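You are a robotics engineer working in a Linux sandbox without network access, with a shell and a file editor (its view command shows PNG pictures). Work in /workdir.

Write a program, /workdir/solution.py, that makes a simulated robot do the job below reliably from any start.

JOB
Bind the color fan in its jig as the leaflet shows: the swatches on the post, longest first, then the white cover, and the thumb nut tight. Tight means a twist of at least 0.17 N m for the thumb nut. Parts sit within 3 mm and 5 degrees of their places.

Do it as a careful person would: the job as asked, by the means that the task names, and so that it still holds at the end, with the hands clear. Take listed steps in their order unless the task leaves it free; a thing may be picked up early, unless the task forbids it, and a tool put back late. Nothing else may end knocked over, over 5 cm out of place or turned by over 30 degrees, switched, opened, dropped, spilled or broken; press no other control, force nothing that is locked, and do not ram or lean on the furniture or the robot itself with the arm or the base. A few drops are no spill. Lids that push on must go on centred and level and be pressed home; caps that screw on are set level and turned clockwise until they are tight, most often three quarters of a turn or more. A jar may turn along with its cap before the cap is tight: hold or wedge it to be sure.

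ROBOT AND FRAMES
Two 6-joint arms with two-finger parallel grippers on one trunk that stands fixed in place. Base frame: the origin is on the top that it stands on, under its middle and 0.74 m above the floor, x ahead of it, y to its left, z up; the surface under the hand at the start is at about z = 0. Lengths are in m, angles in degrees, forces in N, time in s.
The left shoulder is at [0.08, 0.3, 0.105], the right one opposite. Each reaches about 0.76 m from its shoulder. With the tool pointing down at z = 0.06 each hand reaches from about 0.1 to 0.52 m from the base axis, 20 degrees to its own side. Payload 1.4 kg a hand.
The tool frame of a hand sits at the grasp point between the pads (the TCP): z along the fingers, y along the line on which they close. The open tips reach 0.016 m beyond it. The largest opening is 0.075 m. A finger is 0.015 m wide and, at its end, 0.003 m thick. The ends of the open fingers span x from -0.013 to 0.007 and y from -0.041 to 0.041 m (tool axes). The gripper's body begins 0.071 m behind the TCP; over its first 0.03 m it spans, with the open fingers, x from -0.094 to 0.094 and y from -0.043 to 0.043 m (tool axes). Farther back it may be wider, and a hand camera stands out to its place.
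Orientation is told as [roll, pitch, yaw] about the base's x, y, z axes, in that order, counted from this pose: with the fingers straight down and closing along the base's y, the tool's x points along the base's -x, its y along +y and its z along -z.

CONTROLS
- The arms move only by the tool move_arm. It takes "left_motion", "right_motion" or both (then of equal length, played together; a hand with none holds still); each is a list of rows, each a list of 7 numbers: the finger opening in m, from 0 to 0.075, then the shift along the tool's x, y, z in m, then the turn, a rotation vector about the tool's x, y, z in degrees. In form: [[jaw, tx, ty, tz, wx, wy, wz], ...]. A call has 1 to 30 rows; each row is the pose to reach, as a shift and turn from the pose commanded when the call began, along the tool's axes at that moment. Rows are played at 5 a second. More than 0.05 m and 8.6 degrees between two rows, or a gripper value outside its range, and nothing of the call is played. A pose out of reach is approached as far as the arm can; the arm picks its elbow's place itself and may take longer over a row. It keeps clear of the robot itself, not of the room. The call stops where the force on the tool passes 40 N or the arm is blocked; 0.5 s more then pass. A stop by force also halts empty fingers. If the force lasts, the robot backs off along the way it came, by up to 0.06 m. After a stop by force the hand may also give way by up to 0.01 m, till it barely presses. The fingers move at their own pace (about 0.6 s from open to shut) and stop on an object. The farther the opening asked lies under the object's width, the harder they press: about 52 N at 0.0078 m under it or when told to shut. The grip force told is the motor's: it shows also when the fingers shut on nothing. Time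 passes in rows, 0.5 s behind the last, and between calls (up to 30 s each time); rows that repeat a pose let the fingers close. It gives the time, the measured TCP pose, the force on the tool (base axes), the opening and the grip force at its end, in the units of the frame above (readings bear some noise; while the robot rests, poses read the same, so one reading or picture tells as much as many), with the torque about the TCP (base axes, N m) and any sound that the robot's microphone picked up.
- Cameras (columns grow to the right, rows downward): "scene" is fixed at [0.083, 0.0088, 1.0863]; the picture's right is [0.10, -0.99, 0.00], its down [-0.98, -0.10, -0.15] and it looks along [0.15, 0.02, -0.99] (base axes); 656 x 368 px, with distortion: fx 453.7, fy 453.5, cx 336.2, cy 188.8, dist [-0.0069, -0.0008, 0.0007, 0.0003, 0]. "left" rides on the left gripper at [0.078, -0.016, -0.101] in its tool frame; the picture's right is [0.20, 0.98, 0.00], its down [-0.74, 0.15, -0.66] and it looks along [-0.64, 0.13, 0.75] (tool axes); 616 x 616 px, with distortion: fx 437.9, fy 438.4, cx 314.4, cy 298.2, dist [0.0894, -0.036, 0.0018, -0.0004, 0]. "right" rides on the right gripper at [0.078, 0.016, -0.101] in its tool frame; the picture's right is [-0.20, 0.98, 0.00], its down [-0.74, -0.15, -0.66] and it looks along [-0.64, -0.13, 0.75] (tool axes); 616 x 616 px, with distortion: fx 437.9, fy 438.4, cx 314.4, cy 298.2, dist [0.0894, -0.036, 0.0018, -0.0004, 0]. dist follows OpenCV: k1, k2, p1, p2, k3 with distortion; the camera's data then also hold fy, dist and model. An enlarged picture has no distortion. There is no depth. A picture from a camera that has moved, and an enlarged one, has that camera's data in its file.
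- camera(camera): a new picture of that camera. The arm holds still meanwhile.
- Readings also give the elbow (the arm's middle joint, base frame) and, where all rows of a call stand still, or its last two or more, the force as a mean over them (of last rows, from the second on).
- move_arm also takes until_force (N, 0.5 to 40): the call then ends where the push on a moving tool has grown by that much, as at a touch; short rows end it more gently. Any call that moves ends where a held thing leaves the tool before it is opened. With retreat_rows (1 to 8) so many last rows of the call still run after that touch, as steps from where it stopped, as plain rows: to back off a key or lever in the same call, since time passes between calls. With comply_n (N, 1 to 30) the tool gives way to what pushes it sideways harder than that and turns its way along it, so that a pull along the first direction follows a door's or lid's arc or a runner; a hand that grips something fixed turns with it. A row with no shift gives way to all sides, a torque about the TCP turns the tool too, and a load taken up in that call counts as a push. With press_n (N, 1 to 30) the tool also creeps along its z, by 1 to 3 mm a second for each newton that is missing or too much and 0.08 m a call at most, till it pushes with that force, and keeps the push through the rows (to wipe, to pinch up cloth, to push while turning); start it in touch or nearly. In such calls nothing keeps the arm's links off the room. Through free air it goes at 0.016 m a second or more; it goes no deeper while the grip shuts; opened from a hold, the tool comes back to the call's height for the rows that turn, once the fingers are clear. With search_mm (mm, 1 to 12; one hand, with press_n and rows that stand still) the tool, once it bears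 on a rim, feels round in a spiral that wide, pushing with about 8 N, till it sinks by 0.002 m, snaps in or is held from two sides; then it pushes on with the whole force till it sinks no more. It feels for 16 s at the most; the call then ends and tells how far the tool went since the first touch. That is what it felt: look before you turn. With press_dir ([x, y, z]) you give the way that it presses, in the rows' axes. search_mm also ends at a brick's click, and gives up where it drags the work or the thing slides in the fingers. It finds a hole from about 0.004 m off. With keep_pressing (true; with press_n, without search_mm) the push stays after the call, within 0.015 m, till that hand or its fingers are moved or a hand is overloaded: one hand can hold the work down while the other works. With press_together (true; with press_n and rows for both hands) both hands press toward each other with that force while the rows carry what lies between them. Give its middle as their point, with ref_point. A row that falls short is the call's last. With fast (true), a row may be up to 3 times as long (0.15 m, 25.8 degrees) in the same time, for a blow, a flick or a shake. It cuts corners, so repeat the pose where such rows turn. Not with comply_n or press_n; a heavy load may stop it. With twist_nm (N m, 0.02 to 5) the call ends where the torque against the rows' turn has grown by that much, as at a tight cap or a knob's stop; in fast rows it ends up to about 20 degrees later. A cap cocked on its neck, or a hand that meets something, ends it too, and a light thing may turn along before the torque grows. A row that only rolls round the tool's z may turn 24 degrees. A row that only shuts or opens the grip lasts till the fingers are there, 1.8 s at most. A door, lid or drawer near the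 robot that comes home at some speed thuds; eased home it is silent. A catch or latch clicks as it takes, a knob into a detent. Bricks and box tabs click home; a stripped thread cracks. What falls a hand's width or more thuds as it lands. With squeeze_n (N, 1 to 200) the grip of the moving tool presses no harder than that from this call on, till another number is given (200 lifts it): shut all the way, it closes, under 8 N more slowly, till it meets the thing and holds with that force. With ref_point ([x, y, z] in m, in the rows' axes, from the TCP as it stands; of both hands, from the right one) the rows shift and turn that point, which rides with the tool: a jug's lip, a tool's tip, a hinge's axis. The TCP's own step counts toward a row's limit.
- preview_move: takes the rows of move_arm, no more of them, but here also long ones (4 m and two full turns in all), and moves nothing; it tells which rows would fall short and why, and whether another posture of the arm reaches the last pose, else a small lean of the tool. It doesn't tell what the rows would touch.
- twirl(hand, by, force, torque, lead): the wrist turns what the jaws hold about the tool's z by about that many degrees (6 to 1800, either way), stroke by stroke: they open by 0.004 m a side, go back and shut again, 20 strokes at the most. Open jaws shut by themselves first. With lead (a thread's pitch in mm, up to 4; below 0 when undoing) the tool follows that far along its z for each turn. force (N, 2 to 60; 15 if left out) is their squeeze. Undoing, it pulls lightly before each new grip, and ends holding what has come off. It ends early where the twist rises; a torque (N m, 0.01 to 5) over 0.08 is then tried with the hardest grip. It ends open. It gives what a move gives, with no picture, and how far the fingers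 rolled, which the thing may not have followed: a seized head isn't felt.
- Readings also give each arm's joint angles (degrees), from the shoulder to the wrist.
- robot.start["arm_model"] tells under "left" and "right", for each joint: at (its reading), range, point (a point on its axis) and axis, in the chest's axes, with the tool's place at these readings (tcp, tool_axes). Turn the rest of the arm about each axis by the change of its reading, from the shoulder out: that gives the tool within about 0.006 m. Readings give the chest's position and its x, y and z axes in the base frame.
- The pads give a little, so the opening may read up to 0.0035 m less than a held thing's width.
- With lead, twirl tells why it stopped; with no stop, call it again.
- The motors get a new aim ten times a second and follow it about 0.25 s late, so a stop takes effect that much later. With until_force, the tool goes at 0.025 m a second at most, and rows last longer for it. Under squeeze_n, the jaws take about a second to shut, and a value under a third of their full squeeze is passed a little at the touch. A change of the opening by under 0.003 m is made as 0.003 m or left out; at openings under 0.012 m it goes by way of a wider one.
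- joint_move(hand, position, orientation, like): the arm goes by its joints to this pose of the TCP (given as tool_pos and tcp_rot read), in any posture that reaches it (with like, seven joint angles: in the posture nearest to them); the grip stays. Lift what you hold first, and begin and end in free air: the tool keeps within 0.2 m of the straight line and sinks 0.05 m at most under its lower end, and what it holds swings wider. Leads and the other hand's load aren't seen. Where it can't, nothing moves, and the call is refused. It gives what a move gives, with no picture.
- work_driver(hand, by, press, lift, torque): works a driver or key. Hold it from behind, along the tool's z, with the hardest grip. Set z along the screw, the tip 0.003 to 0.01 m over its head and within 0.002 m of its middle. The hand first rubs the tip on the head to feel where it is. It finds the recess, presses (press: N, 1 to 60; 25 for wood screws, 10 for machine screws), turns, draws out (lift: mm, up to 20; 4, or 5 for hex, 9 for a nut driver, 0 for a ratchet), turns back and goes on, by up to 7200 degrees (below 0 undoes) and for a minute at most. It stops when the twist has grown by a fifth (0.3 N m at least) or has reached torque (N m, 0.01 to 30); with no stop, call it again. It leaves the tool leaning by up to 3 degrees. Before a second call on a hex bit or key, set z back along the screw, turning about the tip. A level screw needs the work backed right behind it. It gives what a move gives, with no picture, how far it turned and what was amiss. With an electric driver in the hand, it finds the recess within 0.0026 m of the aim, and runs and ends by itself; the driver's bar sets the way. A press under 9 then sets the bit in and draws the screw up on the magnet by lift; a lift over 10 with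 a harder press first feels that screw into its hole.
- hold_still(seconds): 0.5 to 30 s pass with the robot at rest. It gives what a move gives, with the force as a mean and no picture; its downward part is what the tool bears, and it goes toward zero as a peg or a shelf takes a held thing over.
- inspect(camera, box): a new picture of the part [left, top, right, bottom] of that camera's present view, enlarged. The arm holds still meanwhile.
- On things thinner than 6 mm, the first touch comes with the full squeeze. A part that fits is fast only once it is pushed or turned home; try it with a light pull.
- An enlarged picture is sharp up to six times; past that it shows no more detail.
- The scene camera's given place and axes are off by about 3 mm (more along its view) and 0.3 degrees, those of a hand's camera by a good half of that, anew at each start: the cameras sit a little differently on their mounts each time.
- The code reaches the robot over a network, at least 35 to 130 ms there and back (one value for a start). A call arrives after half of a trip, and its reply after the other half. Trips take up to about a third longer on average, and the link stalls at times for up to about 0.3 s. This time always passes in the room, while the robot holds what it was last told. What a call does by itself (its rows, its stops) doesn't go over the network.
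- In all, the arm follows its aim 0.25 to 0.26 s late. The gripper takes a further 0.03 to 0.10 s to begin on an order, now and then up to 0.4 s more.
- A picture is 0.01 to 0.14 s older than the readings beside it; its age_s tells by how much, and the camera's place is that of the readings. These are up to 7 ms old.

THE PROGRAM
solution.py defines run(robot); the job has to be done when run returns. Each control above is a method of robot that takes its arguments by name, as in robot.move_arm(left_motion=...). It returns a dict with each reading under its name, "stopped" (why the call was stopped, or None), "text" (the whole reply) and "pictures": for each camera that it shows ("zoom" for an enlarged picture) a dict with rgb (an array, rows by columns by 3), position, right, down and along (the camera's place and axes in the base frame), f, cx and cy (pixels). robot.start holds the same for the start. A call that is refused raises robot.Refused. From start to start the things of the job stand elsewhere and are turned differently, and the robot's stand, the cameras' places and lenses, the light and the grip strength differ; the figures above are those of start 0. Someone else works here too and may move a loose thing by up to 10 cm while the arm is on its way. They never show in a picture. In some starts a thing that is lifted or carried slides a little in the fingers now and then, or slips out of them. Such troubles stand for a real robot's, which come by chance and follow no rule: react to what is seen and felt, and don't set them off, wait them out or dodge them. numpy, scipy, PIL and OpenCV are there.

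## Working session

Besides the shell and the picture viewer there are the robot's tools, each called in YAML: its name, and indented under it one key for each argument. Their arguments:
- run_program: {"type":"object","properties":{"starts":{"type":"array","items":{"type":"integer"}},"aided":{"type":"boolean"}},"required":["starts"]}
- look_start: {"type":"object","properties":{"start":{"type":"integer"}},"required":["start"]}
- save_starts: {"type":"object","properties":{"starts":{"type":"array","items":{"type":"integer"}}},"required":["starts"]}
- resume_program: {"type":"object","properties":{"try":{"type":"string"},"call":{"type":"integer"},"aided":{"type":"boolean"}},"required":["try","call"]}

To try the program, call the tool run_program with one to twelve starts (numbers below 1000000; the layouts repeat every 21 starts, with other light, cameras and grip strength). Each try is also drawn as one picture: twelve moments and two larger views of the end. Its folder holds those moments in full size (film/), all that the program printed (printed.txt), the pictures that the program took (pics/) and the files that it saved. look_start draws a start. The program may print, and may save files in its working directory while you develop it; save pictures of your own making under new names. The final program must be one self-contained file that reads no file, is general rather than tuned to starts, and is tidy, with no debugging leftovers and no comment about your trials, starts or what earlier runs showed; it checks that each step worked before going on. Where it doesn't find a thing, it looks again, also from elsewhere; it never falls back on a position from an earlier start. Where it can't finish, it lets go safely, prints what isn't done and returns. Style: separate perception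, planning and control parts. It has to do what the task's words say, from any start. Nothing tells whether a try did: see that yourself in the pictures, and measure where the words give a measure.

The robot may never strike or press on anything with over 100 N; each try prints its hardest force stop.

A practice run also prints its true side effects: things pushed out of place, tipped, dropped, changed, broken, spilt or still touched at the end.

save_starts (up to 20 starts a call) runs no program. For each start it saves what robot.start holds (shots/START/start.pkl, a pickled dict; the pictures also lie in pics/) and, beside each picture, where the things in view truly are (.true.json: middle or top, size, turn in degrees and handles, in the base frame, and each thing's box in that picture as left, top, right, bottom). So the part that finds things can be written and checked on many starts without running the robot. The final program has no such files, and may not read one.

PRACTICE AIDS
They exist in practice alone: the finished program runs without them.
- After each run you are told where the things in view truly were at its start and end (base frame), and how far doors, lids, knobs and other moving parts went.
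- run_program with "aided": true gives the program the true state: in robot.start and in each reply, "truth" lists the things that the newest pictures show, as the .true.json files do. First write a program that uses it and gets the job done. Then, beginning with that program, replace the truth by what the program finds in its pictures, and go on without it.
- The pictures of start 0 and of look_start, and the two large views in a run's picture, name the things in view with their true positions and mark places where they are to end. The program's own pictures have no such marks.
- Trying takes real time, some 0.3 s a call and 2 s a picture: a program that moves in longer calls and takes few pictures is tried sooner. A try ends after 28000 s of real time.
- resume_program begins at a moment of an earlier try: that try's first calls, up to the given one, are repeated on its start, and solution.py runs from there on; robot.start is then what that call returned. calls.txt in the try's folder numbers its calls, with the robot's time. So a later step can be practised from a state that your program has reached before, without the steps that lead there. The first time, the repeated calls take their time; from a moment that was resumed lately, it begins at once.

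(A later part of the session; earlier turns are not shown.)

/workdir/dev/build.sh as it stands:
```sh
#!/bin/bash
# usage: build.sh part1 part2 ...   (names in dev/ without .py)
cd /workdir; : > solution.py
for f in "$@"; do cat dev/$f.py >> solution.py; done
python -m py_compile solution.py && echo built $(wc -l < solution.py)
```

```bash
cd /workdir; ls; ls dev; cat dev/b.sh; wc -l dev/p*_*.py; awk 'length>120 {print FILENAME": "FNR}' dev/p*_*.py
```

```text
__pycache__
dev
m.png
m0.png
m1.png
m2.png
m47.png
o.txt
o1.txt
o2.txt
pics
runs
shots
solution.py
start0
tab.py
tab.txt
b.sh
bak23
bak26
bak29
bak30
bak43
bak46
bak47
build.sh
c.sh
cal1.pkl
dbg.py
e1.py
e10.py
e11.py
e12.py
e13.py
e14.py
e15.py
e16.py
e17.py
e18.py
e2.py
e3.py
e4.py
e5.py
e6.py
e7.py
e8.py
e9.py
ed.py
f1.py
j1.py
j2.py
j3.py
j4.py
j5.py
k1.py
k10.py
k2.py
k3.py
k4.py
k5.py
k6.py
k7.py
k8.py
k9.py
kin.py
lf.py
mont.py
n1.py
n2.py
n3.py
n4.py
n5.py
n6.py
n7.py
n8.py
n9.py
p1_common.py
p1b_shapes.py
p2_fit.py
p3_outline.py
p3b_map.py
p4_arm.py
p5_plan.py
p6_hand.py
p7_job.py
q1.py
q10.py
q11.py
q12.py
q13.py
q14.py
q15.py
q16.py
q2.py
q3.py
q4.py
q5.py
q6.py
q7.py
q8.py
q9.py
reach.py
rect.py
s1.py
s2.py
s3.py
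s4.py
s5.py
s6.py
trace.py
v.py
w1.py
w2.py
x1.py
x2.py
x3.py
x4.py
x5.py
x6.py
x7.py
x8.py
xbase.py
y1.py
y10.py
y2.py
y3.py
y4.py
y5.py
y6.py
y7.py
y8.py
y9.py
z1.py
z2.py
z3.py
z4.py
zoomlog.py
#!/bin/bash
/workdir/dev/build.sh p1_common p1b_shapes p2_fit p3_outline p3b_map p4_arm p5_plan p6_hand p7_job "$@"
   107 dev/p1_common.py
   111 dev/p1b_shapes.py
   183 dev/p2_fit.py
   378 dev/p3_outline.py
   243 dev/p3b_map.py
   131 dev/p4_arm.py
   394 dev/p5_plan.py
   218 dev/p6_hand.py
   460 dev/p7_job.py
  2225 total
dev/p7_job.py: 212
```

```bash
cd /workdir; cat dev/p7_job.py
```

```text
# --------------------------------------------------------------------------------------
# Control: the job
# --------------------------------------------------------------------------------------

ATTEMPTS = 30
DABS = 0.0016 * np.array([(0, 0), (0, 0), (1, 0), (-1, 0), (0, 1), (0, -1), (0, 0), (1.8, 0), (-1.8, 0), (0, 0)])
OFF_POST = 0.0017   # a nut on the post lies farther off its place only when the fan is out of its pocket
ON_RIM = 0.0007     # and farther toward the labels only when the fan's far end lies on the pocket's rim
MOST_TURN = 3600    # the nut needs about six turns
SNUG = 0.12         # N m; at this twist the nut has come to bear
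TIGHT = 0.24        # N m; the job asks for 0.17


class Impasse(Exception):
    """The job cannot go on."""


def part_way(seen, wanted, gain):
    """A pose at the wanted height that makes good only a share of the other differences."""
    pose = blend(seen, wanted, gain)
    pose[2, 3] = wanted[2, 3]
    return pose


class Job:
    def __init__(self, robot):
        self.robot = robot
        readings = {name: value for name, value in robot.start.items() if name != "pictures"}
        self.hands = {side: Hand(robot, side, readings) for side in ("left", "right")}
        self.world = Map()
        self.planner = Planner(self.world, {side: hand.arm for side, hand in self.hands.items()})
        self.searches_left = 3  # that may come to nothing

    # Getting about

    def travel(self, hand, goal):
        for _ in range(3):
            route = self.planner.route(hand.side, hand.angles, goal, hand.spheres(), hand.part)
            if route is None:
                raise Trouble(f"there is no clear way for the {hand.side} arm")
            hand.swing(route)
            if hand.is_at(goal):
                return
        raise Trouble(f"the {hand.side} arm does not get where it is sent")

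    def park(self, hand):
        if not hand.is_at(PARKED):
            self.travel(hand, PARKED)

    def park_both(self):
        for hand in self.hands.values():
            self.park(hand)

    def take_turn(self, side):
        """Give one hand the table."""
        for other in self.hands.values():
            if other.side != side:
                self.park(other)
        return self.hands[side]

    def rise(self, hand):
        """Straight up out of the things, then on to the height of the ways."""
        height = carry(hand.pose, TIP * Z)[2]
        if height < POST_TOP:
            hand.glide(shift(z=0.015) @ hand.pose, 0.004)
        if height < HOVER - 0.008:
            hand.swing([self.planner.hover(hand.side, hand.pose)], 0.01)

    # Finding things

    def scene_picture(self, region=None):
        """A picture of the scene camera, or an enlarged region of its view, with the robot marked as hidden."""
        picture = Picture(self.robot.inspect(camera="scene", box=region)["pictures"]["zoom"] if region
                          else self.robot.camera(camera="scene")["pictures"]["scene"])
        picture.hide([MAST] + [body for hand in self.hands.values() for body in hand.arm.bodies(hand.angles)], 0.008)
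        return picture

    def scene_pictures(self):
        """The scene camera's view of the table in enlarged pieces, then as a whole."""
        whole = self.scene_picture()
        return [self.scene_picture(region) for region in tiles_of(whole)] + [whole]

    def tour(self, postures):
        """Bring the hands into those of the postures that are clear, and yield the hand in each."""
        for side, posture in postures:
            hand = self.take_turn(side)
            route = self.planner.route(side, hand.angles, posture, hand.spheres())
            if route and self.planner.is_roomy(side, posture, hand.spheres()):
                hand.swing(route)
                yield hand

    def survey(self):
        """The first look round, with the arms in as many postures as it takes to show the leaflet and the jig.

        The leaflet comes first, because its drawings look like the parts.
        """
        world, pictures = self.world, self.scene_pictures()
        self.park_both()
        tour = self.tour(SURVEY)
        while True:
            fresh = self.scene_pictures()
            pictures = fresh + pictures
            if world.leaflet is None:
                world.leaflet = measure_leaflet(fresh[-1])
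            if world.leaflet is not None:
                world.read_overview(pictures)
            if world.jig is not None or not next(tour, None):
                return

    def search(self, name, found):
        """Look from above, then with each hand's camera, until `found()`."""
        while not found():
            if self.searches_left == 0:
                raise Impasse(f"the {name} is not found within reach")
            self.park_both()
            self.world.read_overview(self.scene_pictures())
            tour = self.tour(SEARCH)
            while not found() and (hand := next(tour, None)):
                self.world.read_picture(hand.look())
            if not found():
                self.searches_left -= 1
                self.world.false_leads.clear()

    def calibrate(self, hand):
        """Learn from a look at the jig how the arm differs from its readings."""
        world = self.world
        hand.arm.forget()
        hand.calibrate_mount()
        for height in HOVER + np.array([0.02, 0.06, 0.0]):
            self.travel(hand, self.planner.jig_view(hand.side, height))
            fits = world.locate_jig(hand.look())
            pins = [fit.found.get("pin", 0) if fit else 0 for fit in fits]  # only they tell the ends apart
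            if pins[1] > pins[0] and not world.stack:
                world.jig = world.jig @ END_FOR_END
                raise Trouble("the jig lies the other way round")
            if fits[0] and agreement(fits[0], "end", "pin") > 0.7 and (world.stack or pins[0] > pins[1] + 6):
                hand.learn(fits[0], world.jig)
                hand.calibrated = True
                return
        if not world.stack and not any(other.calibrated for other in self.hands.values()):
            world.jig = None
        raise Trouble("the jig does not lie as it was seen")

    # Picking up and putting down

    def sight(self, hand, part, grasp):
        """Go over a part and find it anew. Tells whether it lies about where it was expected."""
        expected = self.world.loose[part]
        if abs(hand.jaw - opening_for(part)) > 0.001:
            hand.set_jaw(opening_for(part))
        self.travel(hand, self.planner.part_view(hand.side, expected @ grasp))
        picture = hand.look()
        fit = self.world.locate(picture, part)
        self.world.read_picture(picture)
        if fit is None:
            if self.world.loose[part] is expected:
                self.world.give_up_place(part)
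            raise Trouble(f"the {part.name} is not where it was seen")
        if part is NUT:  # which side is up shows best in an enlargement
            fit = measure_nut(hand.look(region_round(picture, carry(fit.pose, middle_of(NUT)), 150)), fit.pose)
            if agreement(fit) < 0.5:
                raise Trouble("the thumb nut is not where it was a moment ago")
        seen = inverse(hand.pose) @ fit.pose
        if self.world.note_part(part, fit.pose):
            doubt = spread((0.02, 0.02, 0.0005), 3 if part is NUT else 0.3, 20)
            hand.learn(fit, self.world.loose[part], in_axes_of(fit.pose, doubt))
        spin = yaw_of(inverse(fit.pose) @ expected) if part is NUT else 0
        self.world.note_part(part, hand.pose @ seen @ turn(Z, spin))
        way, angle = gap_between(expected, self.world.loose[part])
        return way < 0.015 and angle < 6

    def get_over(self, hand, part, plan):
        """Bring the open hand over a part, going after it if it has moved. Gives its pose as this hand sees it."""
        cost = self.planner.cost_of_taking(part, plan)
        on_post = self.world.is_on_post(part, self.world.loose[part])
        for _ in range(3):
            is_there = self.sight(hand, part, plan.grasp.pose)
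            pose = self.world.loose[part]
            if self.planner.cost_of_taking(part, plan) > cost + 2 or self.world.is_on_post(part, pose) != on_post:
                break
            if is_there:
                return pose
        raise Trouble(f"the {part.name} has to be taken in another way")

    def follow(self, hand, part, pose):
        """Measure again a part that the hand is coming down on."""
        fit = track_part(hand.look(), part, pose, spread(0.003, 1, 1.5), (0.005, *FINE))
        if fit is None:
            raise Trouble(f"the {part.name} is not where it was a moment ago")
        return fit.pose

    def approach(self, hand, part, pose, grasp):
        """Come down until the open fingers are just over their place on a part. Gives the part's pose."""
        hand.glide(shift(z=0.022) @ pose @ grasp)
        pose = self.follow(hand, part, pose)
        hand.nudge(part_way(hand.pose, shift(z=0.008) @ pose @ grasp, 0.8))
        return pose

    def grip(self, hand, part, pose, grasp):
        """From close by, bring the fingers to their place on a part and shut them."""
        def is_within(across, upward):
            miss = (hand.pose - pose @ grasp)[:3, 3]
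            return (np.abs(miss) < (across, across, upward)).all()

        for _ in range(5):
            pose = self.follow(hand, part, pose)
            if is_within(0.002, 0.0015 if part is NUT else 0.001):
                break
            hand.nudge(part_way(hand.pose, pose @ grasp, 0.8))
        if not is_within(0.004, 0.003):
            raise Trouble(f"the hand does not get to the {part.name}")
        if part is not NUT and depth_of(part, pose @ grasp) > -RAIL_TOP / 2:  # the lower finger is to slide on the table
            hand.nudge(shift(z=-0.0015 - 0.008 * abs(hand.pose[2, 1])) @ hand.pose)
        held = inverse(hand.pose) @ pose
        hand.set_jaw(0)
        if not hand.holds(part):
            raise Trouble(f"the fingers missed the {part.name}")
        hand.part, hand.held = part, shift(y=-held[1, 3]) @ held

    def check_hold(self, hand, picture, anew=False):
        """See whether the part has slid in the fingers; if so, measure in an enlargement how it lies."""
        part, before = hand.part, hand.pose @ hand.held
        fit = track_part(picture, part, before, spread(0.002, 2, 1.5))
        if fit is None or not hand.holds(part):
            raise Trouble(f"the {part.name} is not seen in the fingers")
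        if anew or has_moved(picture, before, fit.pose):
            middle = (carry(fit.pose, part.height * Z) + carry(hand.pose, TIP * Z)) / 2
            closer = hand.look(region_round(picture, middle, 210))
            doubt = fit.covariance + spread(0.001, 0.3, 0.3)
            fit = measure_part(closer, part, fit.pose, doubt, (0.0008, 0.0005, 0.0003))
            hand.held = inverse(hand.pose) @ fit.pose

    def set_down(self, hand, spot):
        part = hand.part
        goal = spot @ letting_go(part, inverse(hand.held))
        self.travel(hand, self.planner.hover(hand.side, goal))
        hand.glide(shift(z=0.015) @ goal)
        hand.glide(shift(z=-0.003) @ goal, 0.003)
        hand.glide(hand.pose)
        self.world.loose[part] = at_rest(part, spot)
        hand.set_jaw(opening_for(part))

    def put_aside(self, hand):
        """Set down what a hand holds on the best spot to which there is a way, or else right under it."""
        def has_way(spot):
            goal = self.planner.hover(hand.side, spot @ letting_go(part, inverse(hand.held)))
            return self.planner.route(hand.side, hand.angles, goal, hand.spheres(), part)

        part, pose = hand.part, hand.pose @ hand.held
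        spots = self.planner.spots_for(hand.side, part, hand.held, pose)
        self.set_down(hand, next(filter(has_way, spots), grounded(part, pose)))

    # Work at the post

    def view_jig(self, hand, jig):
        """The jig's pose as a hand that holds a part over it sees it."""
        picture = hand.look()
        self.check_hold(hand, picture)
        hidden = picture.covered_by([carry(inverse(hand.mount) @ hand.held, body_of(hand.part))], 0.001)
        for doubt, reaches in ((spread(0.0015, 0.7, 0.7), FINE), (spread(0.005, 2, 2), COARSE)):
            fit = measure_jig(picture, jig, doubt, self.world.stack, reaches, hidden)
            if fit is not None:
                return fit.pose
        hand.calibrated = False
        raise Trouble("the jig is not seen under the hand")

    def thread_on(self, hand):
        """Bring the held part's hole over the post's tip and onto it. Gives the jig's pose as seen there."""
        part, jig = hand.part, self.world.jig
        tip = shift(z=POST_TOP)
        if part is NUT:  # the hand comes down turned for the first stroke
            tip = tip @ turn(Z, self.planner.nut_stroke(hand.side)[0] + yaw_of(NUT_GRASP @ hand.held))

        def toward(offset, gain):
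            pose = part_way(hand.pose @ hand.held, jig @ shift(*offset) @ tip, gain)
            return pose @ inverse(hand.held)

        self.travel(hand, self.planner.hover(hand.side, jig @ tip @ inverse(hand.held)))
        for height, gain in ((0.011, 1.0), (0.004, 0.7), (-0.006, 0.6)):
            jig = self.view_jig(hand, jig)
            if not self.planner.suits_post(hand.side, part, hand.held):
                raise Trouble(f"the {part.name} lies badly in the fingers")
            hand.nudge(toward((0, 0, height), gain), 0.003 if height > 0 else 0.002)
        for x, y in DABS:
            if hand.height_over(jig) < entry_of(part):
                return jig
            jig = self.view_jig(hand, jig)
            hand.dab(toward((x, y, -0.006), 0.75), 0.010)
        raise Trouble(f"the {part.name} does not go over the post")

    def lower(self, hand, jig):
        """Take a swatch down the post, past the step, and let go of it over its seat."""
        def toward(height):
            return part_way(hand.pose @ hand.held, jig @ shift(z=height), 0.6) @ inverse(hand.held)

        part = hand.part
        hand.nudge(toward(POST_STEP - 0.005), 0.002)
        for radius in (0.002, 0.003, 0.002, 0.003):
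            if hand.height_over(jig) > POST_STEP - 0.0009:
                hand.dab(toward(POST_STEP - 0.005), 0.008)
            if hand.height_over(jig) > POST_STEP - 0.0009:
                hand.wriggle(toward(POST_STEP - 0.004), radius)
        release = part.seat + max(0.0, depth_of(part, inverse(hand.held)))
        if release + 0.002 < hand.height_over(jig) < POST_STEP - 0.0009:
            hand.nudge(toward(release))
        self.world.loose[part] = hand.pose @ hand.held
        hand.set_jaw(part.width + 0.012)

    def is_seated(self, hand, part, jig):
        picture = hand.look()
        fit = measure_jig(picture, jig, spread(0.003, 1, 1), self.world.stack + [part], (0.005, *FINE))
        if fit is None:
            return False
        seat = fit.pose @ shift(z=part.seat)
        play = 0.003 if part is NUT else 0.0004
        fit = measure_part(picture, part, seat, spread((play, play, 0.003), 1.5, 2), (0.004, *FINE))
        x, y, z = carry(inverse(seat), fit.pose[:3, 3])
        along, across, upward = (ON_RIM, OFF_POST, 0.0022) if part is NUT else (0.003, 0.003, 0.004)
        return is_plain(picture, part, fit) and gap_between(seat, fit.pose)[1] < 3.5 \
            and x < along and np.hypot(x, y) < across and abs(z) < upward

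    def bind(self, hand, jig):
        """Finish with a held part that has the post in its hole."""
        part = hand.part
        if part is NUT:
            self.tighten(hand, jig)
        else:
            self.lower(hand, jig)
        hand.glide(shift(z=ABOVE_POST - carry(hand.pose, TIP * Z)[2]) @ hand.pose)
        if not self.is_seated(hand, part, jig):
            raise Trouble(f"the {part.name} is not seen on its seat")
        self.world.add_to_stack(part)

    def settle_fan(self, hand, jig):
        """With the nut in hand, work the fan back into its pocket if it has ridden up. Gives the jig's pose."""
        world = self.world
        for count, radius in enumerate((0.004, 0.006, 0.005) * 3):
            jig = self.view_jig(hand, jig)
            nut = (hand.pose @ hand.held)[:3, 3]
            x, y, z = carry(inverse(jig), nut)
            if x > ON_RIM and world.nut_is_threaded and count < 2:
                hand.shove(-jig[:3, 0])
                hand.set_jaw(opening_for(NUT))  # so that the far end can drop
                self.grip(hand, NUT, flat(nut, yaw_of(hand.pose @ inverse(NUT_GRASP))), NUT_GRASP)
            elif np.hypot(x, y) < OFF_POST and z < world.nut_height + 0.002:
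                world.nut_height = min(world.nut_height, z)
                return jig
            else:
                hand.dab(shift(*(carry(jig, (x / 4, y / 4, z - 0.006)) - nut)) @ hand.pose, 0.008)
                hand.wriggle(shift(z=-0.006) @ hand.pose, radius)
                hand.ease()
        raise Trouble("the fan does not lie in its pocket")

    def tighten(self, hand, jig):
        """Screw the nut down stroke by stroke until it bears on the cover, then pull it tight."""
        first, angle = self.planner.nut_stroke(hand.side)
        hand.ease()
        snug = False
        for _ in range(MOST_TURN // angle):
            jig = self.settle_fan(hand, jig)
            nut = self.world.loose[NUT] = flat((hand.pose @ hand.held)[:3, 3], yaw_of(jig) + first)
            if not snug or hand.height_over(jig) > NUT.seat + 0.002:
                snug = hand.screw(angle, SNUG)
            elif hand.strain(min(angle, 120), TIGHT + 0.08) > TIGHT:
                return
            else:
                snug = False
            self.grip(hand, NUT, nut, NUT_GRASP)
        raise Trouble("the thumb nut does not get tight")

    # The order of things

    def try_part(self, part):
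        """One go at bringing a part to its seat, or to a better place to take it from."""
        self.search("jig", lambda: self.world.jig is not None)
        if part is NUT and self.world.nut_is_threaded:
            self.world.loose[NUT] = self.world.jig @ shift(z=self.world.nut_height)
        self.search(part.name, lambda: part in self.world.loose)
        plan = self.planner.choose(part)
        if plan is None:
            self.world.give_up_place(part)
            raise Trouble(f"the {part.name} lies where no hand can take it")
        try:
            self.carry_out(plan, part)
        except Trouble:
            self.planner.failures.append((part, plan))
            raise

    def carry_out(self, plan, part):
        hand = self.take_turn(plan.side)
        if not hand.calibrated:
            self.calibrate(hand)
        grasp = plan.grasp.pose
        pose = self.get_over(hand, part, plan)
        if not self.world.is_on_post(part, pose):
            self.grip(hand, part, self.approach(hand, part, pose, grasp), grasp)
            self.rise(hand)
            self.check_hold(hand, hand.look(), True)
            if plan.spot is None:
                self.bind(hand, self.thread_on(hand))
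            else:
                self.set_down(hand, plan.spot)
        elif part is not NUT and self.is_seated(hand, part, self.world.jig):
            self.world.add_to_stack(part)
        else:  # it hangs on the post; lifting it could take the whole fan out of the jig
            self.grip(hand, part, self.approach(hand, part, pose, grasp), grasp)
            self.bind(hand, self.view_jig(hand, self.world.jig))
        self.rise(hand)

    def free_hands(self):
        """Put down what a trouble has left in a hand, and bring both hands up."""
        for hand in self.hands.values():
            part = hand.part
            if part is not None:
                pose = hand.pose @ hand.held
                if self.world.is_on_post(part, pose):
                    self.world.loose[part] = pose
                elif hand.holds(part):
                    self.rise(hand)
                    self.put_aside(hand)
                else:
                    self.world.loose[part] = at_rest(part, pose)
            if hand.jaw == 0:
                hand.set_jaw(opening_for(COVER))
            self.rise(hand)

    def persist(self, step, is_done, attempts=ATTEMPTS):
        """Repeat a step, each time from empty hands, until it has had its effect. Tells whether it has."""
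        for _ in range(attempts):
            try:
                self.free_hands()
                step()
            except (Trouble, self.robot.Refused, ValueError, cv2.error) as trouble:  # or a picture allows no fit
                print(f"Trouble: {trouble}.")
            if is_done():
                return True
        return False

    def work(self):
        """Bind the parts in their order."""
        world = self.world
        self.persist(self.survey, lambda: world.leaflet is not None, 2)
        for part in PARTS:
            if not self.persist(functools.partial(self.try_part, part), lambda: part in world.stack):
                raise Impasse(f"the {part.name} does not get to its seat")

    def withdraw(self):
        self.persist(self.park_both, lambda: all(hand.jaw and hand.is_at(PARKED) for hand in self.hands.values()), 4)


def run(robot):
    job = Job(robot)
    try:
        job.work()
    except Impasse as impasse:
        print(f"Giving up: {impasse}.")
    finally:
        job.withdraw()
    missing = [part.name for part in PARTS if part not in job.world.stack]
    print(f"Not done: {', '.join(missing)}." if missing else "The fan is bound and its nut is tight.")
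```

```bash
cd /workdir; cat dev/p1_common.py dev/p1b_shapes.py dev/p6_hand.py; cat dev/build.sh
```

```text
"""Bind a color fan: swatches and cover onto the post of the jig, then the thumb nut.

The file has four parts: geometry, perception, planning and control.
Lengths are in metres; angles are in degrees where nothing else is said.
Poses are 4 x 4 matrices, in the frame of the map where nothing else is said.
"""
import copy
import functools
import heapq
import itertools
from collections import namedtuple

import cv2
import numpy as np
from scipy.spatial.transform import Rotation

# --------------------------------------------------------------------------------------
# Geometry
# --------------------------------------------------------------------------------------

X, Y, Z = np.eye(3)
FINGERS_DOWN = np.diag([-1.0, 1.0, -1.0, 1.0])


def frame(rotation=np.eye(3), position=(0, 0, 0)):
    pose = np.eye(4)
    pose[:3, :3], pose[:3, 3] = rotation, position
    return pose


def shift(x=0.0, y=0.0, z=0.0):
    return frame(position=(x, y, z))


def turn(axis, degrees):
    return frame(Rotation.from_rotvec(np.asarray(axis) * np.radians(degrees)).as_matrix())


def flat(position, yaw):
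    """A level pose."""
    return shift(*position) @ turn(Z, yaw)


def inverse(pose):
    return frame(pose[:3, :3].T, -pose[:3, :3].T @ pose[:3, 3])


def carry(pose, points):
    return np.asarray(points) @ pose[:3, :3].T + pose[:3, 3]


def from_step(step):
    """The pose given by a shift and a rotation vector in radians."""
    return frame(Rotation.from_rotvec(step[3:]).as_matrix(), step[:3])


def to_step(pose):
    return np.r_[pose[:3, 3], Rotation.from_matrix(pose[:3, :3]).as_rotvec()]


def gap_between(a, b):
    """Distance and angle between two poses."""
    step = to_step(inverse(a) @ b)
    return np.linalg.norm(step[:3]), np.degrees(np.linalg.norm(step[3:]))


def blend(a, b, share):
    return a @ from_step(to_step(inverse(a) @ b) * share)


def yaw_of(pose):
    return np.degrees(np.arctan2(pose[1, 0], pose[0, 0]))


def lean_of(pose):
    """Angle between the pose's z and the vertical."""
    return np.degrees(np.arccos(np.clip(pose[2, 2], -1, 1)))


def wrap(degrees):
    return (degrees + 180) % 360 - 180


def unit(vectors):
    return vectors / np.maximum(np.linalg.norm(vectors, axis=-1, keepdims=True), 1e-12)


def box_corners(xs, ys, zs):
    return np.array(list(itertools.product(xs, ys, zs)), float)


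def circle(radius, count=24):
    angles = np.linspace(0, 2 * np.pi, count, endpoint=False)
    return radius * np.c_[np.cos(angles), np.sin(angles), np.zeros(count)]


def spread(position, tilt, yaw):
    """Covariance of a pose: position in metres (one number or three), angles in degrees."""
    return np.diag(np.r_[np.ones(3) * position, np.radians([tilt, tilt, yaw])] ** 2)


def in_axes_of(pose, covariance):
    """A covariance that is given along the map's axes, along those of a pose."""
    axes = np.kron(np.eye(2), pose[:3, :3])
    return axes.T @ covariance @ axes


# --------------------------------------------------------------------------------------
# Geometry: the shapes of the things and of the hand
# --------------------------------------------------------------------------------------

# A part is a rounded prism. Its frame sits on its underside, on the axis of its hole, with x
# toward its label; `back` is the way from the hole to the nearer end, `seat` its place's height.
# The nut's wheel stands on a narrower collar, which is `foot` high.
Part = namedtuple("Part", "name colour length back width height corner seat foot", defaults=[0.0])
SWATCHES = [Part(name, name.split()[0], length, 0.017, 0.034, 0.004, 0.006, 0.014 + 0.004 * i)
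            for i, (name, length) in enumerate([
                ("red swatch", 0.170), ("orange swatch", 0.156), ("yellow swatch", 0.142),
                ("green swatch", 0.128), ("blue swatch", 0.114), ("white cover", 0.100)])]
COVER = SWATCHES[-1]
NUT = Part("thumb nut", "brass", 0.0248, 0.0124, 0.0248, 0.015, 0.0124, 0.038, 0.0039)
PARTS = SWATCHES + [NUT]
HOLE_RADIUS, COLLAR_BORE = 0.0033, 0.0042
Drum = namedtuple("Drum", "radius low high")
COLLAR, WHEEL = Drum(0.0092, 0.0, NUT.foot), Drum(NUT.corner, NUT.foot, NUT.height)

# The jig's frame sits on the table under the post, with x toward the labels.
PLATE_X, PLATE_Y, PLATE_TOP, PLATE_BEVEL = (-0.040, 0.190), 0.045, 0.010, 0.0012
POCKET_X, POCKET_Y, POCKET_TOP = (-0.01755, 0.1676), 0.01755, 0.0134
SCREWS = [np.array([x, y, 0.0107]) for x in (-0.030, 0.180) for y in (-0.035, 0.035)]
PINS = [np.array([0.072, y, 0.0]) for y in (-0.0215, 0.0215)]
PIN_RADIUS, PIN_TOP, PIN_TOP_RADIUS = 0.004, 0.043, 0.00205
END_FOR_END = flat((sum(PLATE_X), 0, 0), 180)
POST_RADIUS, POST_TOP = 0.003, 0.046
POST_STEP = 0.036   # here the shank ends and the thinner thread begins

# The rails of a drying rest cross under a swatch, this far to either side of its middle.
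RAIL_OFFSET, RAIL_WIDTH, RAIL_TOP = 0.030, 0.010, 0.012

# The leaflet's frame sits at the middle of its foot, with x toward its back.
LEAFLET_WIDTH, LEAFLET_TOP, LEAFLET_DEPTH = 0.42, (0.150, 0.265), 0.195

# The mast that stands on the trunk leans backward.
MAST = np.vstack([box_corners(*[(-0.035, 0.035)] * 3) + end for end in ((0.01, 0, 0.04), (-0.23, 0, 0.77))])

# Cross-sections of a finger in the tool's frame: z, the two ends in x, the thickness.
FINGER = np.array([(0.016, -0.0055, 0.0055, 0.003), (-0.010, -0.027, 0.007, 0.007),
                   (-0.035, -0.050, 0.009, 0.017), (-0.050, -0.075, 0.010, 0.026),
                   (-0.062, -0.085, 0.010, 0.028)])
TIP = FINGER[0, 0]
WIDE_OPEN = 0.075


def rim_of(part, pitch=0.002):
    """Points round a part's underside, and the outward directions there."""
    x0, x1 = part.corner - part.back, part.length - part.back - part.corner
    y = part.width / 2 - part.corner
    centres = np.array([(x1, y, 0), (x0, y, 0), (x0, -y, 0), (x1, -y, 0)])
    count = max(2, int(np.pi / 2 * part.corner / pitch * 1.5))
    arcs = np.roll(circle(1.0, 8 * count), -1, 0)[::2].reshape(4, count, 3)
    points, outward = [], []
    for start, end, arc, side in zip(centres, np.roll(centres, -1, 0), arcs, (Y, -X, -Y, X)):
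        count = int(np.linalg.norm(end - start) / pitch + 0.5)
        line = start + (np.arange(count)[:, None] + 0.5) / max(count, 1) * (end - start)
        points += [start + part.corner * arc, line + part.corner * side]
        outward += [arc, np.tile(side, (count, 1))]
    return np.vstack(points), np.vstack(outward)


def entry_of(part):
    """The height under which a part is surely on the post; the nut soon stops on the thread."""
    return POST_TOP - (0.0012 if part is NUT else 0.003)


def body_of(part):
    rim = rim_of(part, 0.006)[0]
    collar = [circle(COLLAR.radius, 12)] if part is NUT else []
    return np.vstack([rim + part.foot * Z, rim + part.height * Z, *collar])


def middle_of(part):
    """The middle of a swatch or of the nut's wheel, in the part's frame."""
    return np.array([part.length / 2 - part.back, 0, (part.foot + part.height) / 2])


def has_fallen(part, pose):
    """Whether this is the nut, lying on its side or upside down."""
    return part is NUT and lean_of(pose) > 30


def grounded(part, pose):
    """A pose, moved up or down until the part touches the table."""
    return shift(z=-carry(pose, body_of(part))[:, 2].min()) @ pose


def at_rest(part, pose):
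    """How a part comes to lie on the table from this pose; the nut also rests on its rim or upside down."""
    lean = lean_of(pose)
    settling = turn(unit(np.cross(Z, pose[:3, 2])), (90 * round(lean / 90) if part is NUT else 0) - lean)
    middle = shift(*carry(pose, middle_of(part)))
    return grounded(part, middle @ settling @ inverse(middle) @ pose)


def leaflet_body():
    section = [(0, 0), LEAFLET_TOP, (LEAFLET_DEPTH, 0)]
    return np.array([(x, side * LEAFLET_WIDTH / 2, z) for x, z in section for side in (-1, 1)])


def gripper_bodies(gap):
    """Convex bodies, in the tool's frame, that cover the fingers and their slide."""
    bodies = [box_corners((-0.090, 0.008), np.linspace(-0.045, 0.045, 5), (-0.066, -0.080))]
    for side in (-1, 1):
        rings = [box_corners((x0, x1), side * (gap / 2 + np.array([0, thick])), (z,))
                 for z, x0, x1, thick in FINGER]
        bodies += [np.vstack(pair) for pair in zip(rings, rings[1:])]
    return bodies


# --------------------------------------------------------------------------------------
# Control: one hand
# --------------------------------------------------------------------------------------

PUSH = 0.012  # a command this much deeper makes the soft arm push with about 6 N


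class Trouble(Exception):
    """A step did not work out."""


class Hand:
    """Moves one hand in the frame of the map and takes its pictures."""

    def __init__(self, robot, side, readings):
        self.robot, self.side, self.readings = robot, side, readings
        self.arm = Arm(robot.start["arm_model"][side], np.array(robot.start["chest position"]))
        self.mount = inverse(self.read) @ Picture(robot.start["pictures"][side]).pose
        self.aim = self.read    # the pose last commanded
        self.lead = 0.0         # by how much that lay above the tool, when last in free air
        self.jaw = WIDE_OPEN
        self.part = None        # the part between the fingers
        self.held = None        # its pose in the tool's frame
        self.free_twists = []   # the twists read while the nut ran freely
        self.calibrated = False

    def reading(self, name):
        return self.readings[f"{self.side}_{name}"]

    @property
    def read(self):
        """The tool's pose as the motors tell it."""
        rotation = Rotation.from_euler("xyz", self.reading("tcp_rot"), degrees=True)
        return frame(rotation.as_matrix(), self.reading("tool_pos")) @ FINGERS_DOWN

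    @property
    def angles(self):
        return np.radians(np.array(self.reading("joint angles"))[JOINTS])

    @property
    def pose(self):
        """The best estimate of the tool's true pose."""
        return self.arm.true_pose(self.angles, self.read)

    @property
    def gap(self):
        return self.reading("finger_gap")

    @property
    def twist(self):
        """The torque against a clockwise turn, friction included."""
        return self.reading("wrist_torque")[2]

    def is_at(self, angles):
        return np.abs(self.angles - angles).max() < np.radians(6)

    def holds(self, part):
        return self.jaw == 0 and abs(self.gap - part.width) < 0.005

    def height_over(self, jig):
        """How high the held part is in the frame of the jig."""
        return (inverse(jig) @ self.pose @ self.held)[2, 3]

    def spheres(self):
        """Spheres that fill the hand and what it holds."""
        if self.part is None:
            return hand_spheres(self.jaw)
        points = carry(self.held, body_of(self.part))
        return np.vstack([hand_spheres(self.gap), np.c_[points, np.full(len(points), 0.002)]])

    def play(self, poses, **options):
        """Command one pose of the motors' tool after the other. Tells whether a twist has ended that."""
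        for first in range(0, len(poses), 30):
            chunk = poses[first:first + 30]
            steps = [to_step(inverse(self.aim) @ pose) for pose in chunk]
            rows = [[self.jaw, *step[:3].tolist(), *np.degrees(step[3:]).tolist()] for step in steps]
            try:
                reply = self.robot.move_arm(**{f"{self.side}_motion": rows}, **options)
            except self.robot.Refused as refusal:
                raise Trouble(f"a move was refused ({refusal})") from refusal
            self.readings.update({name: value for name, value in reply.items() if name != "pictures"})
            self.aim = self.read if reply["stopped"] or "out of reach" in reply["text"] else chunk[-1]
            if reply["stopped"] and "twist_nm" in options and "torque grew" in reply["stopped"]:
                return True
            if reply["stopped"]:
                raise Trouble(reply["stopped"])
        return False

    def line_to(self, aim, pace):
        way, angle = gap_between(self.aim, aim)
        count = int(max(way / pace, angle / min(6.0, 400 * pace))) + 1
        return [blend(self.aim, aim, (i + 1) / count) for i in range(count)]

    def step_to(self, goal):
        """The step of the motors' tool that takes the true tool to `goal`."""
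        angles, room = self.arm.solve([self.pose, goal])
        if room.min() < -60:
            return inverse(self.pose) @ goal
        here, there = self.arm.chain(angles)[0]
        return inverse(here) @ there

    def glide(self, goal, pace=0.008):
        """Go straight to a true pose, taking off any push that the hand still gives."""
        self.play(self.line_to(self.read @ self.step_to(goal), pace))

    def nudge(self, goal, pace=0.003):
        """From free air, go a little further to a true pose, keeping the lead that the joints' friction needs."""
        self.lead = (self.aim - self.read)[2, 3]
        self.play(self.line_to(self.aim @ self.step_to(goal), pace))

    def aim_anew(self, goal):
        """The command for a true pose, when the last nudge has been held up on its way down."""
        return shift(z=self.lead - (self.aim - self.read)[2, 3]) @ self.aim @ self.step_to(goal)

    def ease(self):
        """Take the push off what holds the hand up."""
        self.play([self.aim_anew(self.pose)])

    def dab(self, goal, lift):
        """Lift the hand a little off what holds it up, and come down anew toward a true pose."""
        aim = self.aim_anew(goal)
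        self.play([shift(z=lift) @ self.aim] + [shift(z=share * lift) @ aim for share in np.linspace(1, 0, 6)])

    def wriggle(self, goal, radius):
        """Push toward a true pose and stroke to and fro across it, so that a hole finds its way over an edge."""
        aim = self.aim_anew(goal)
        stroke = radius * np.array([0.7, 1, 0.3, -0.7, -1, -0.3])
        self.play([shift(*way * direction) @ aim for direction in circle(1.0, 3) for way in stroke] + [aim])

    def shove(self, direction):
        """Push sideways for a moment, and take most of the push off again."""
        aim = shift(z=-0.002) @ self.aim
        self.play([shift(*share * PUSH * direction) @ aim for share in (0.3, 0.5, 0.7, 0.85, 1, 1, 1, 1, 0.6, 0.25)])

    def arc(self, degrees, pace):
        """Commands that turn the held nut clockwise about its upright axis, beginning with the present one."""
        centre = shift(*(self.pose @ self.held)[:3, 3])
        goals = [centre @ turn(Z, -angle) @ inverse(centre) @ self.pose
                 for angle in np.linspace(0, degrees, int(degrees / pace) + 2)]
        poses = self.arm.chain(self.arm.solve(goals)[0])[0]
        return list(self.aim @ inverse(poses[0]) @ poses)

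    def come_back(self, path):
        """Let go of the nut and turn back over it along the commands that it has been turned by.

        Some of the push has to stay until then, or the hand may lift the fan out of its pocket.
        """
        self.set_jaw(opening_for(NUT))
        back = [shift(z=PUSH) @ aim for aim in path[::-2] + path[:1]]
        self.play(back + [blend(back[-1], path[0], 0.5), path[0]], fast=True)

    def screw(self, degrees, twist):
        """One stroke: push on the held nut and turn it, let go, and come back. Tells whether it met the twist."""
        path = self.arc(degrees, 7.5)
        self.play([shift(z=-share * PUSH) @ path[0] for share in (0.5, 1)])
        met = self.play([shift(z=-PUSH) @ aim for aim in path[1:]], twist_nm=twist)
        if met:
            done = np.argmin([gap_between(aim, self.aim)[1] for aim in path])
            path = [shift(z=PUSH / 4) @ aim for aim in path[:done + 1]]
        else:
            self.free_twists.append(self.twist)
            self.play([shift(z=PUSH / 2) @ self.aim])
        self.come_back(path)
        return met

    def strain(self, degrees, twist):
        """A stroke in small steps, up to this twist beyond the friction. Gives the twist that was reached."""
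        friction = max(0.08, np.median(self.free_twists)) if len(self.free_twists) > 2 else 0.12
        path, reached = self.arc(degrees, 4), [0.0]
        for aim in path[1:]:
            self.play([shift(z=-PUSH) @ aim] * 3)
            reached.append(self.twist - friction)
            if reached[-1] > twist or reached[-1] < max(reached) - 0.12:  # or the fingers slip
                break
        self.play([shift(z=PUSH / 2) @ self.aim])
        self.come_back(path[:len(reached)])
        return max(reached)

    def swing(self, route, pace=0.03):
        """Move through rows of joint angles."""
        path = []
        for start, end in zip([self.angles, *route], route):
            poses = self.arm.chain(np.linspace(start, end, 9))[0]
            way, angle = np.max([gap_between(a, b) for a, b in zip(poses, poses[1:])], 0) * 8
            count = int(max(way / pace, angle / 6.5)) + 1
            path += list(self.arm.chain(np.linspace(start, end, count + 1)[1:])[0])
        self.aim = self.read
        offset = inverse(self.arm.chain(self.angles)[0][0]) @ self.read
        self.play([pose @ offset for pose in path])
        self.aim = self.read

    def set_jaw(self, opening):
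        self.jaw = float(opening)
        if opening:
            self.part = None
        self.play([self.aim] * 3)

    def calibrate_mount(self):
        """Find from the sight of the fingertips where the camera truly sits."""
        reply = self.robot.inspect(camera=self.side, box=[150, 110, 480, 440])
        self.mount = measure_mount(Picture(reply["pictures"]["zoom"]), self.mount, self.gap)

    def learn(self, fit, pose, doubt=0):
        """Refine the arm's model from a fit of a thing whose true pose is known within `doubt`."""
        self.arm.learn(self.angles, self.read, inverse(self.pose) @ fit.pose, pose, fit.covariance + doubt)

    def look(self, region=None):
        """A picture, or an enlarged region of one, placed in the map and with the hand marked as hidden."""
        if region is None:
            picture = Picture(self.robot.camera(camera=self.side)["pictures"][self.side])
        else:
            picture = Picture(self.robot.inspect(camera=self.side, box=region)["pictures"]["zoom"])
        picture.pose = self.pose @ self.mount
        picture.hidden = picture.covered_by([carry(inverse(self.mount), body)
                                             for body in gripper_bodies(self.gap)], 0.0015)
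        return picture


#!/bin/bash
# usage: build.sh part1 part2 ...   (names in dev/ without .py)
cd /workdir; : > solution.py
for f in "$@"; do cat dev/$f.py >> solution.py; done
python -m py_compile solution.py && echo built $(wc -l < solution.py)
```

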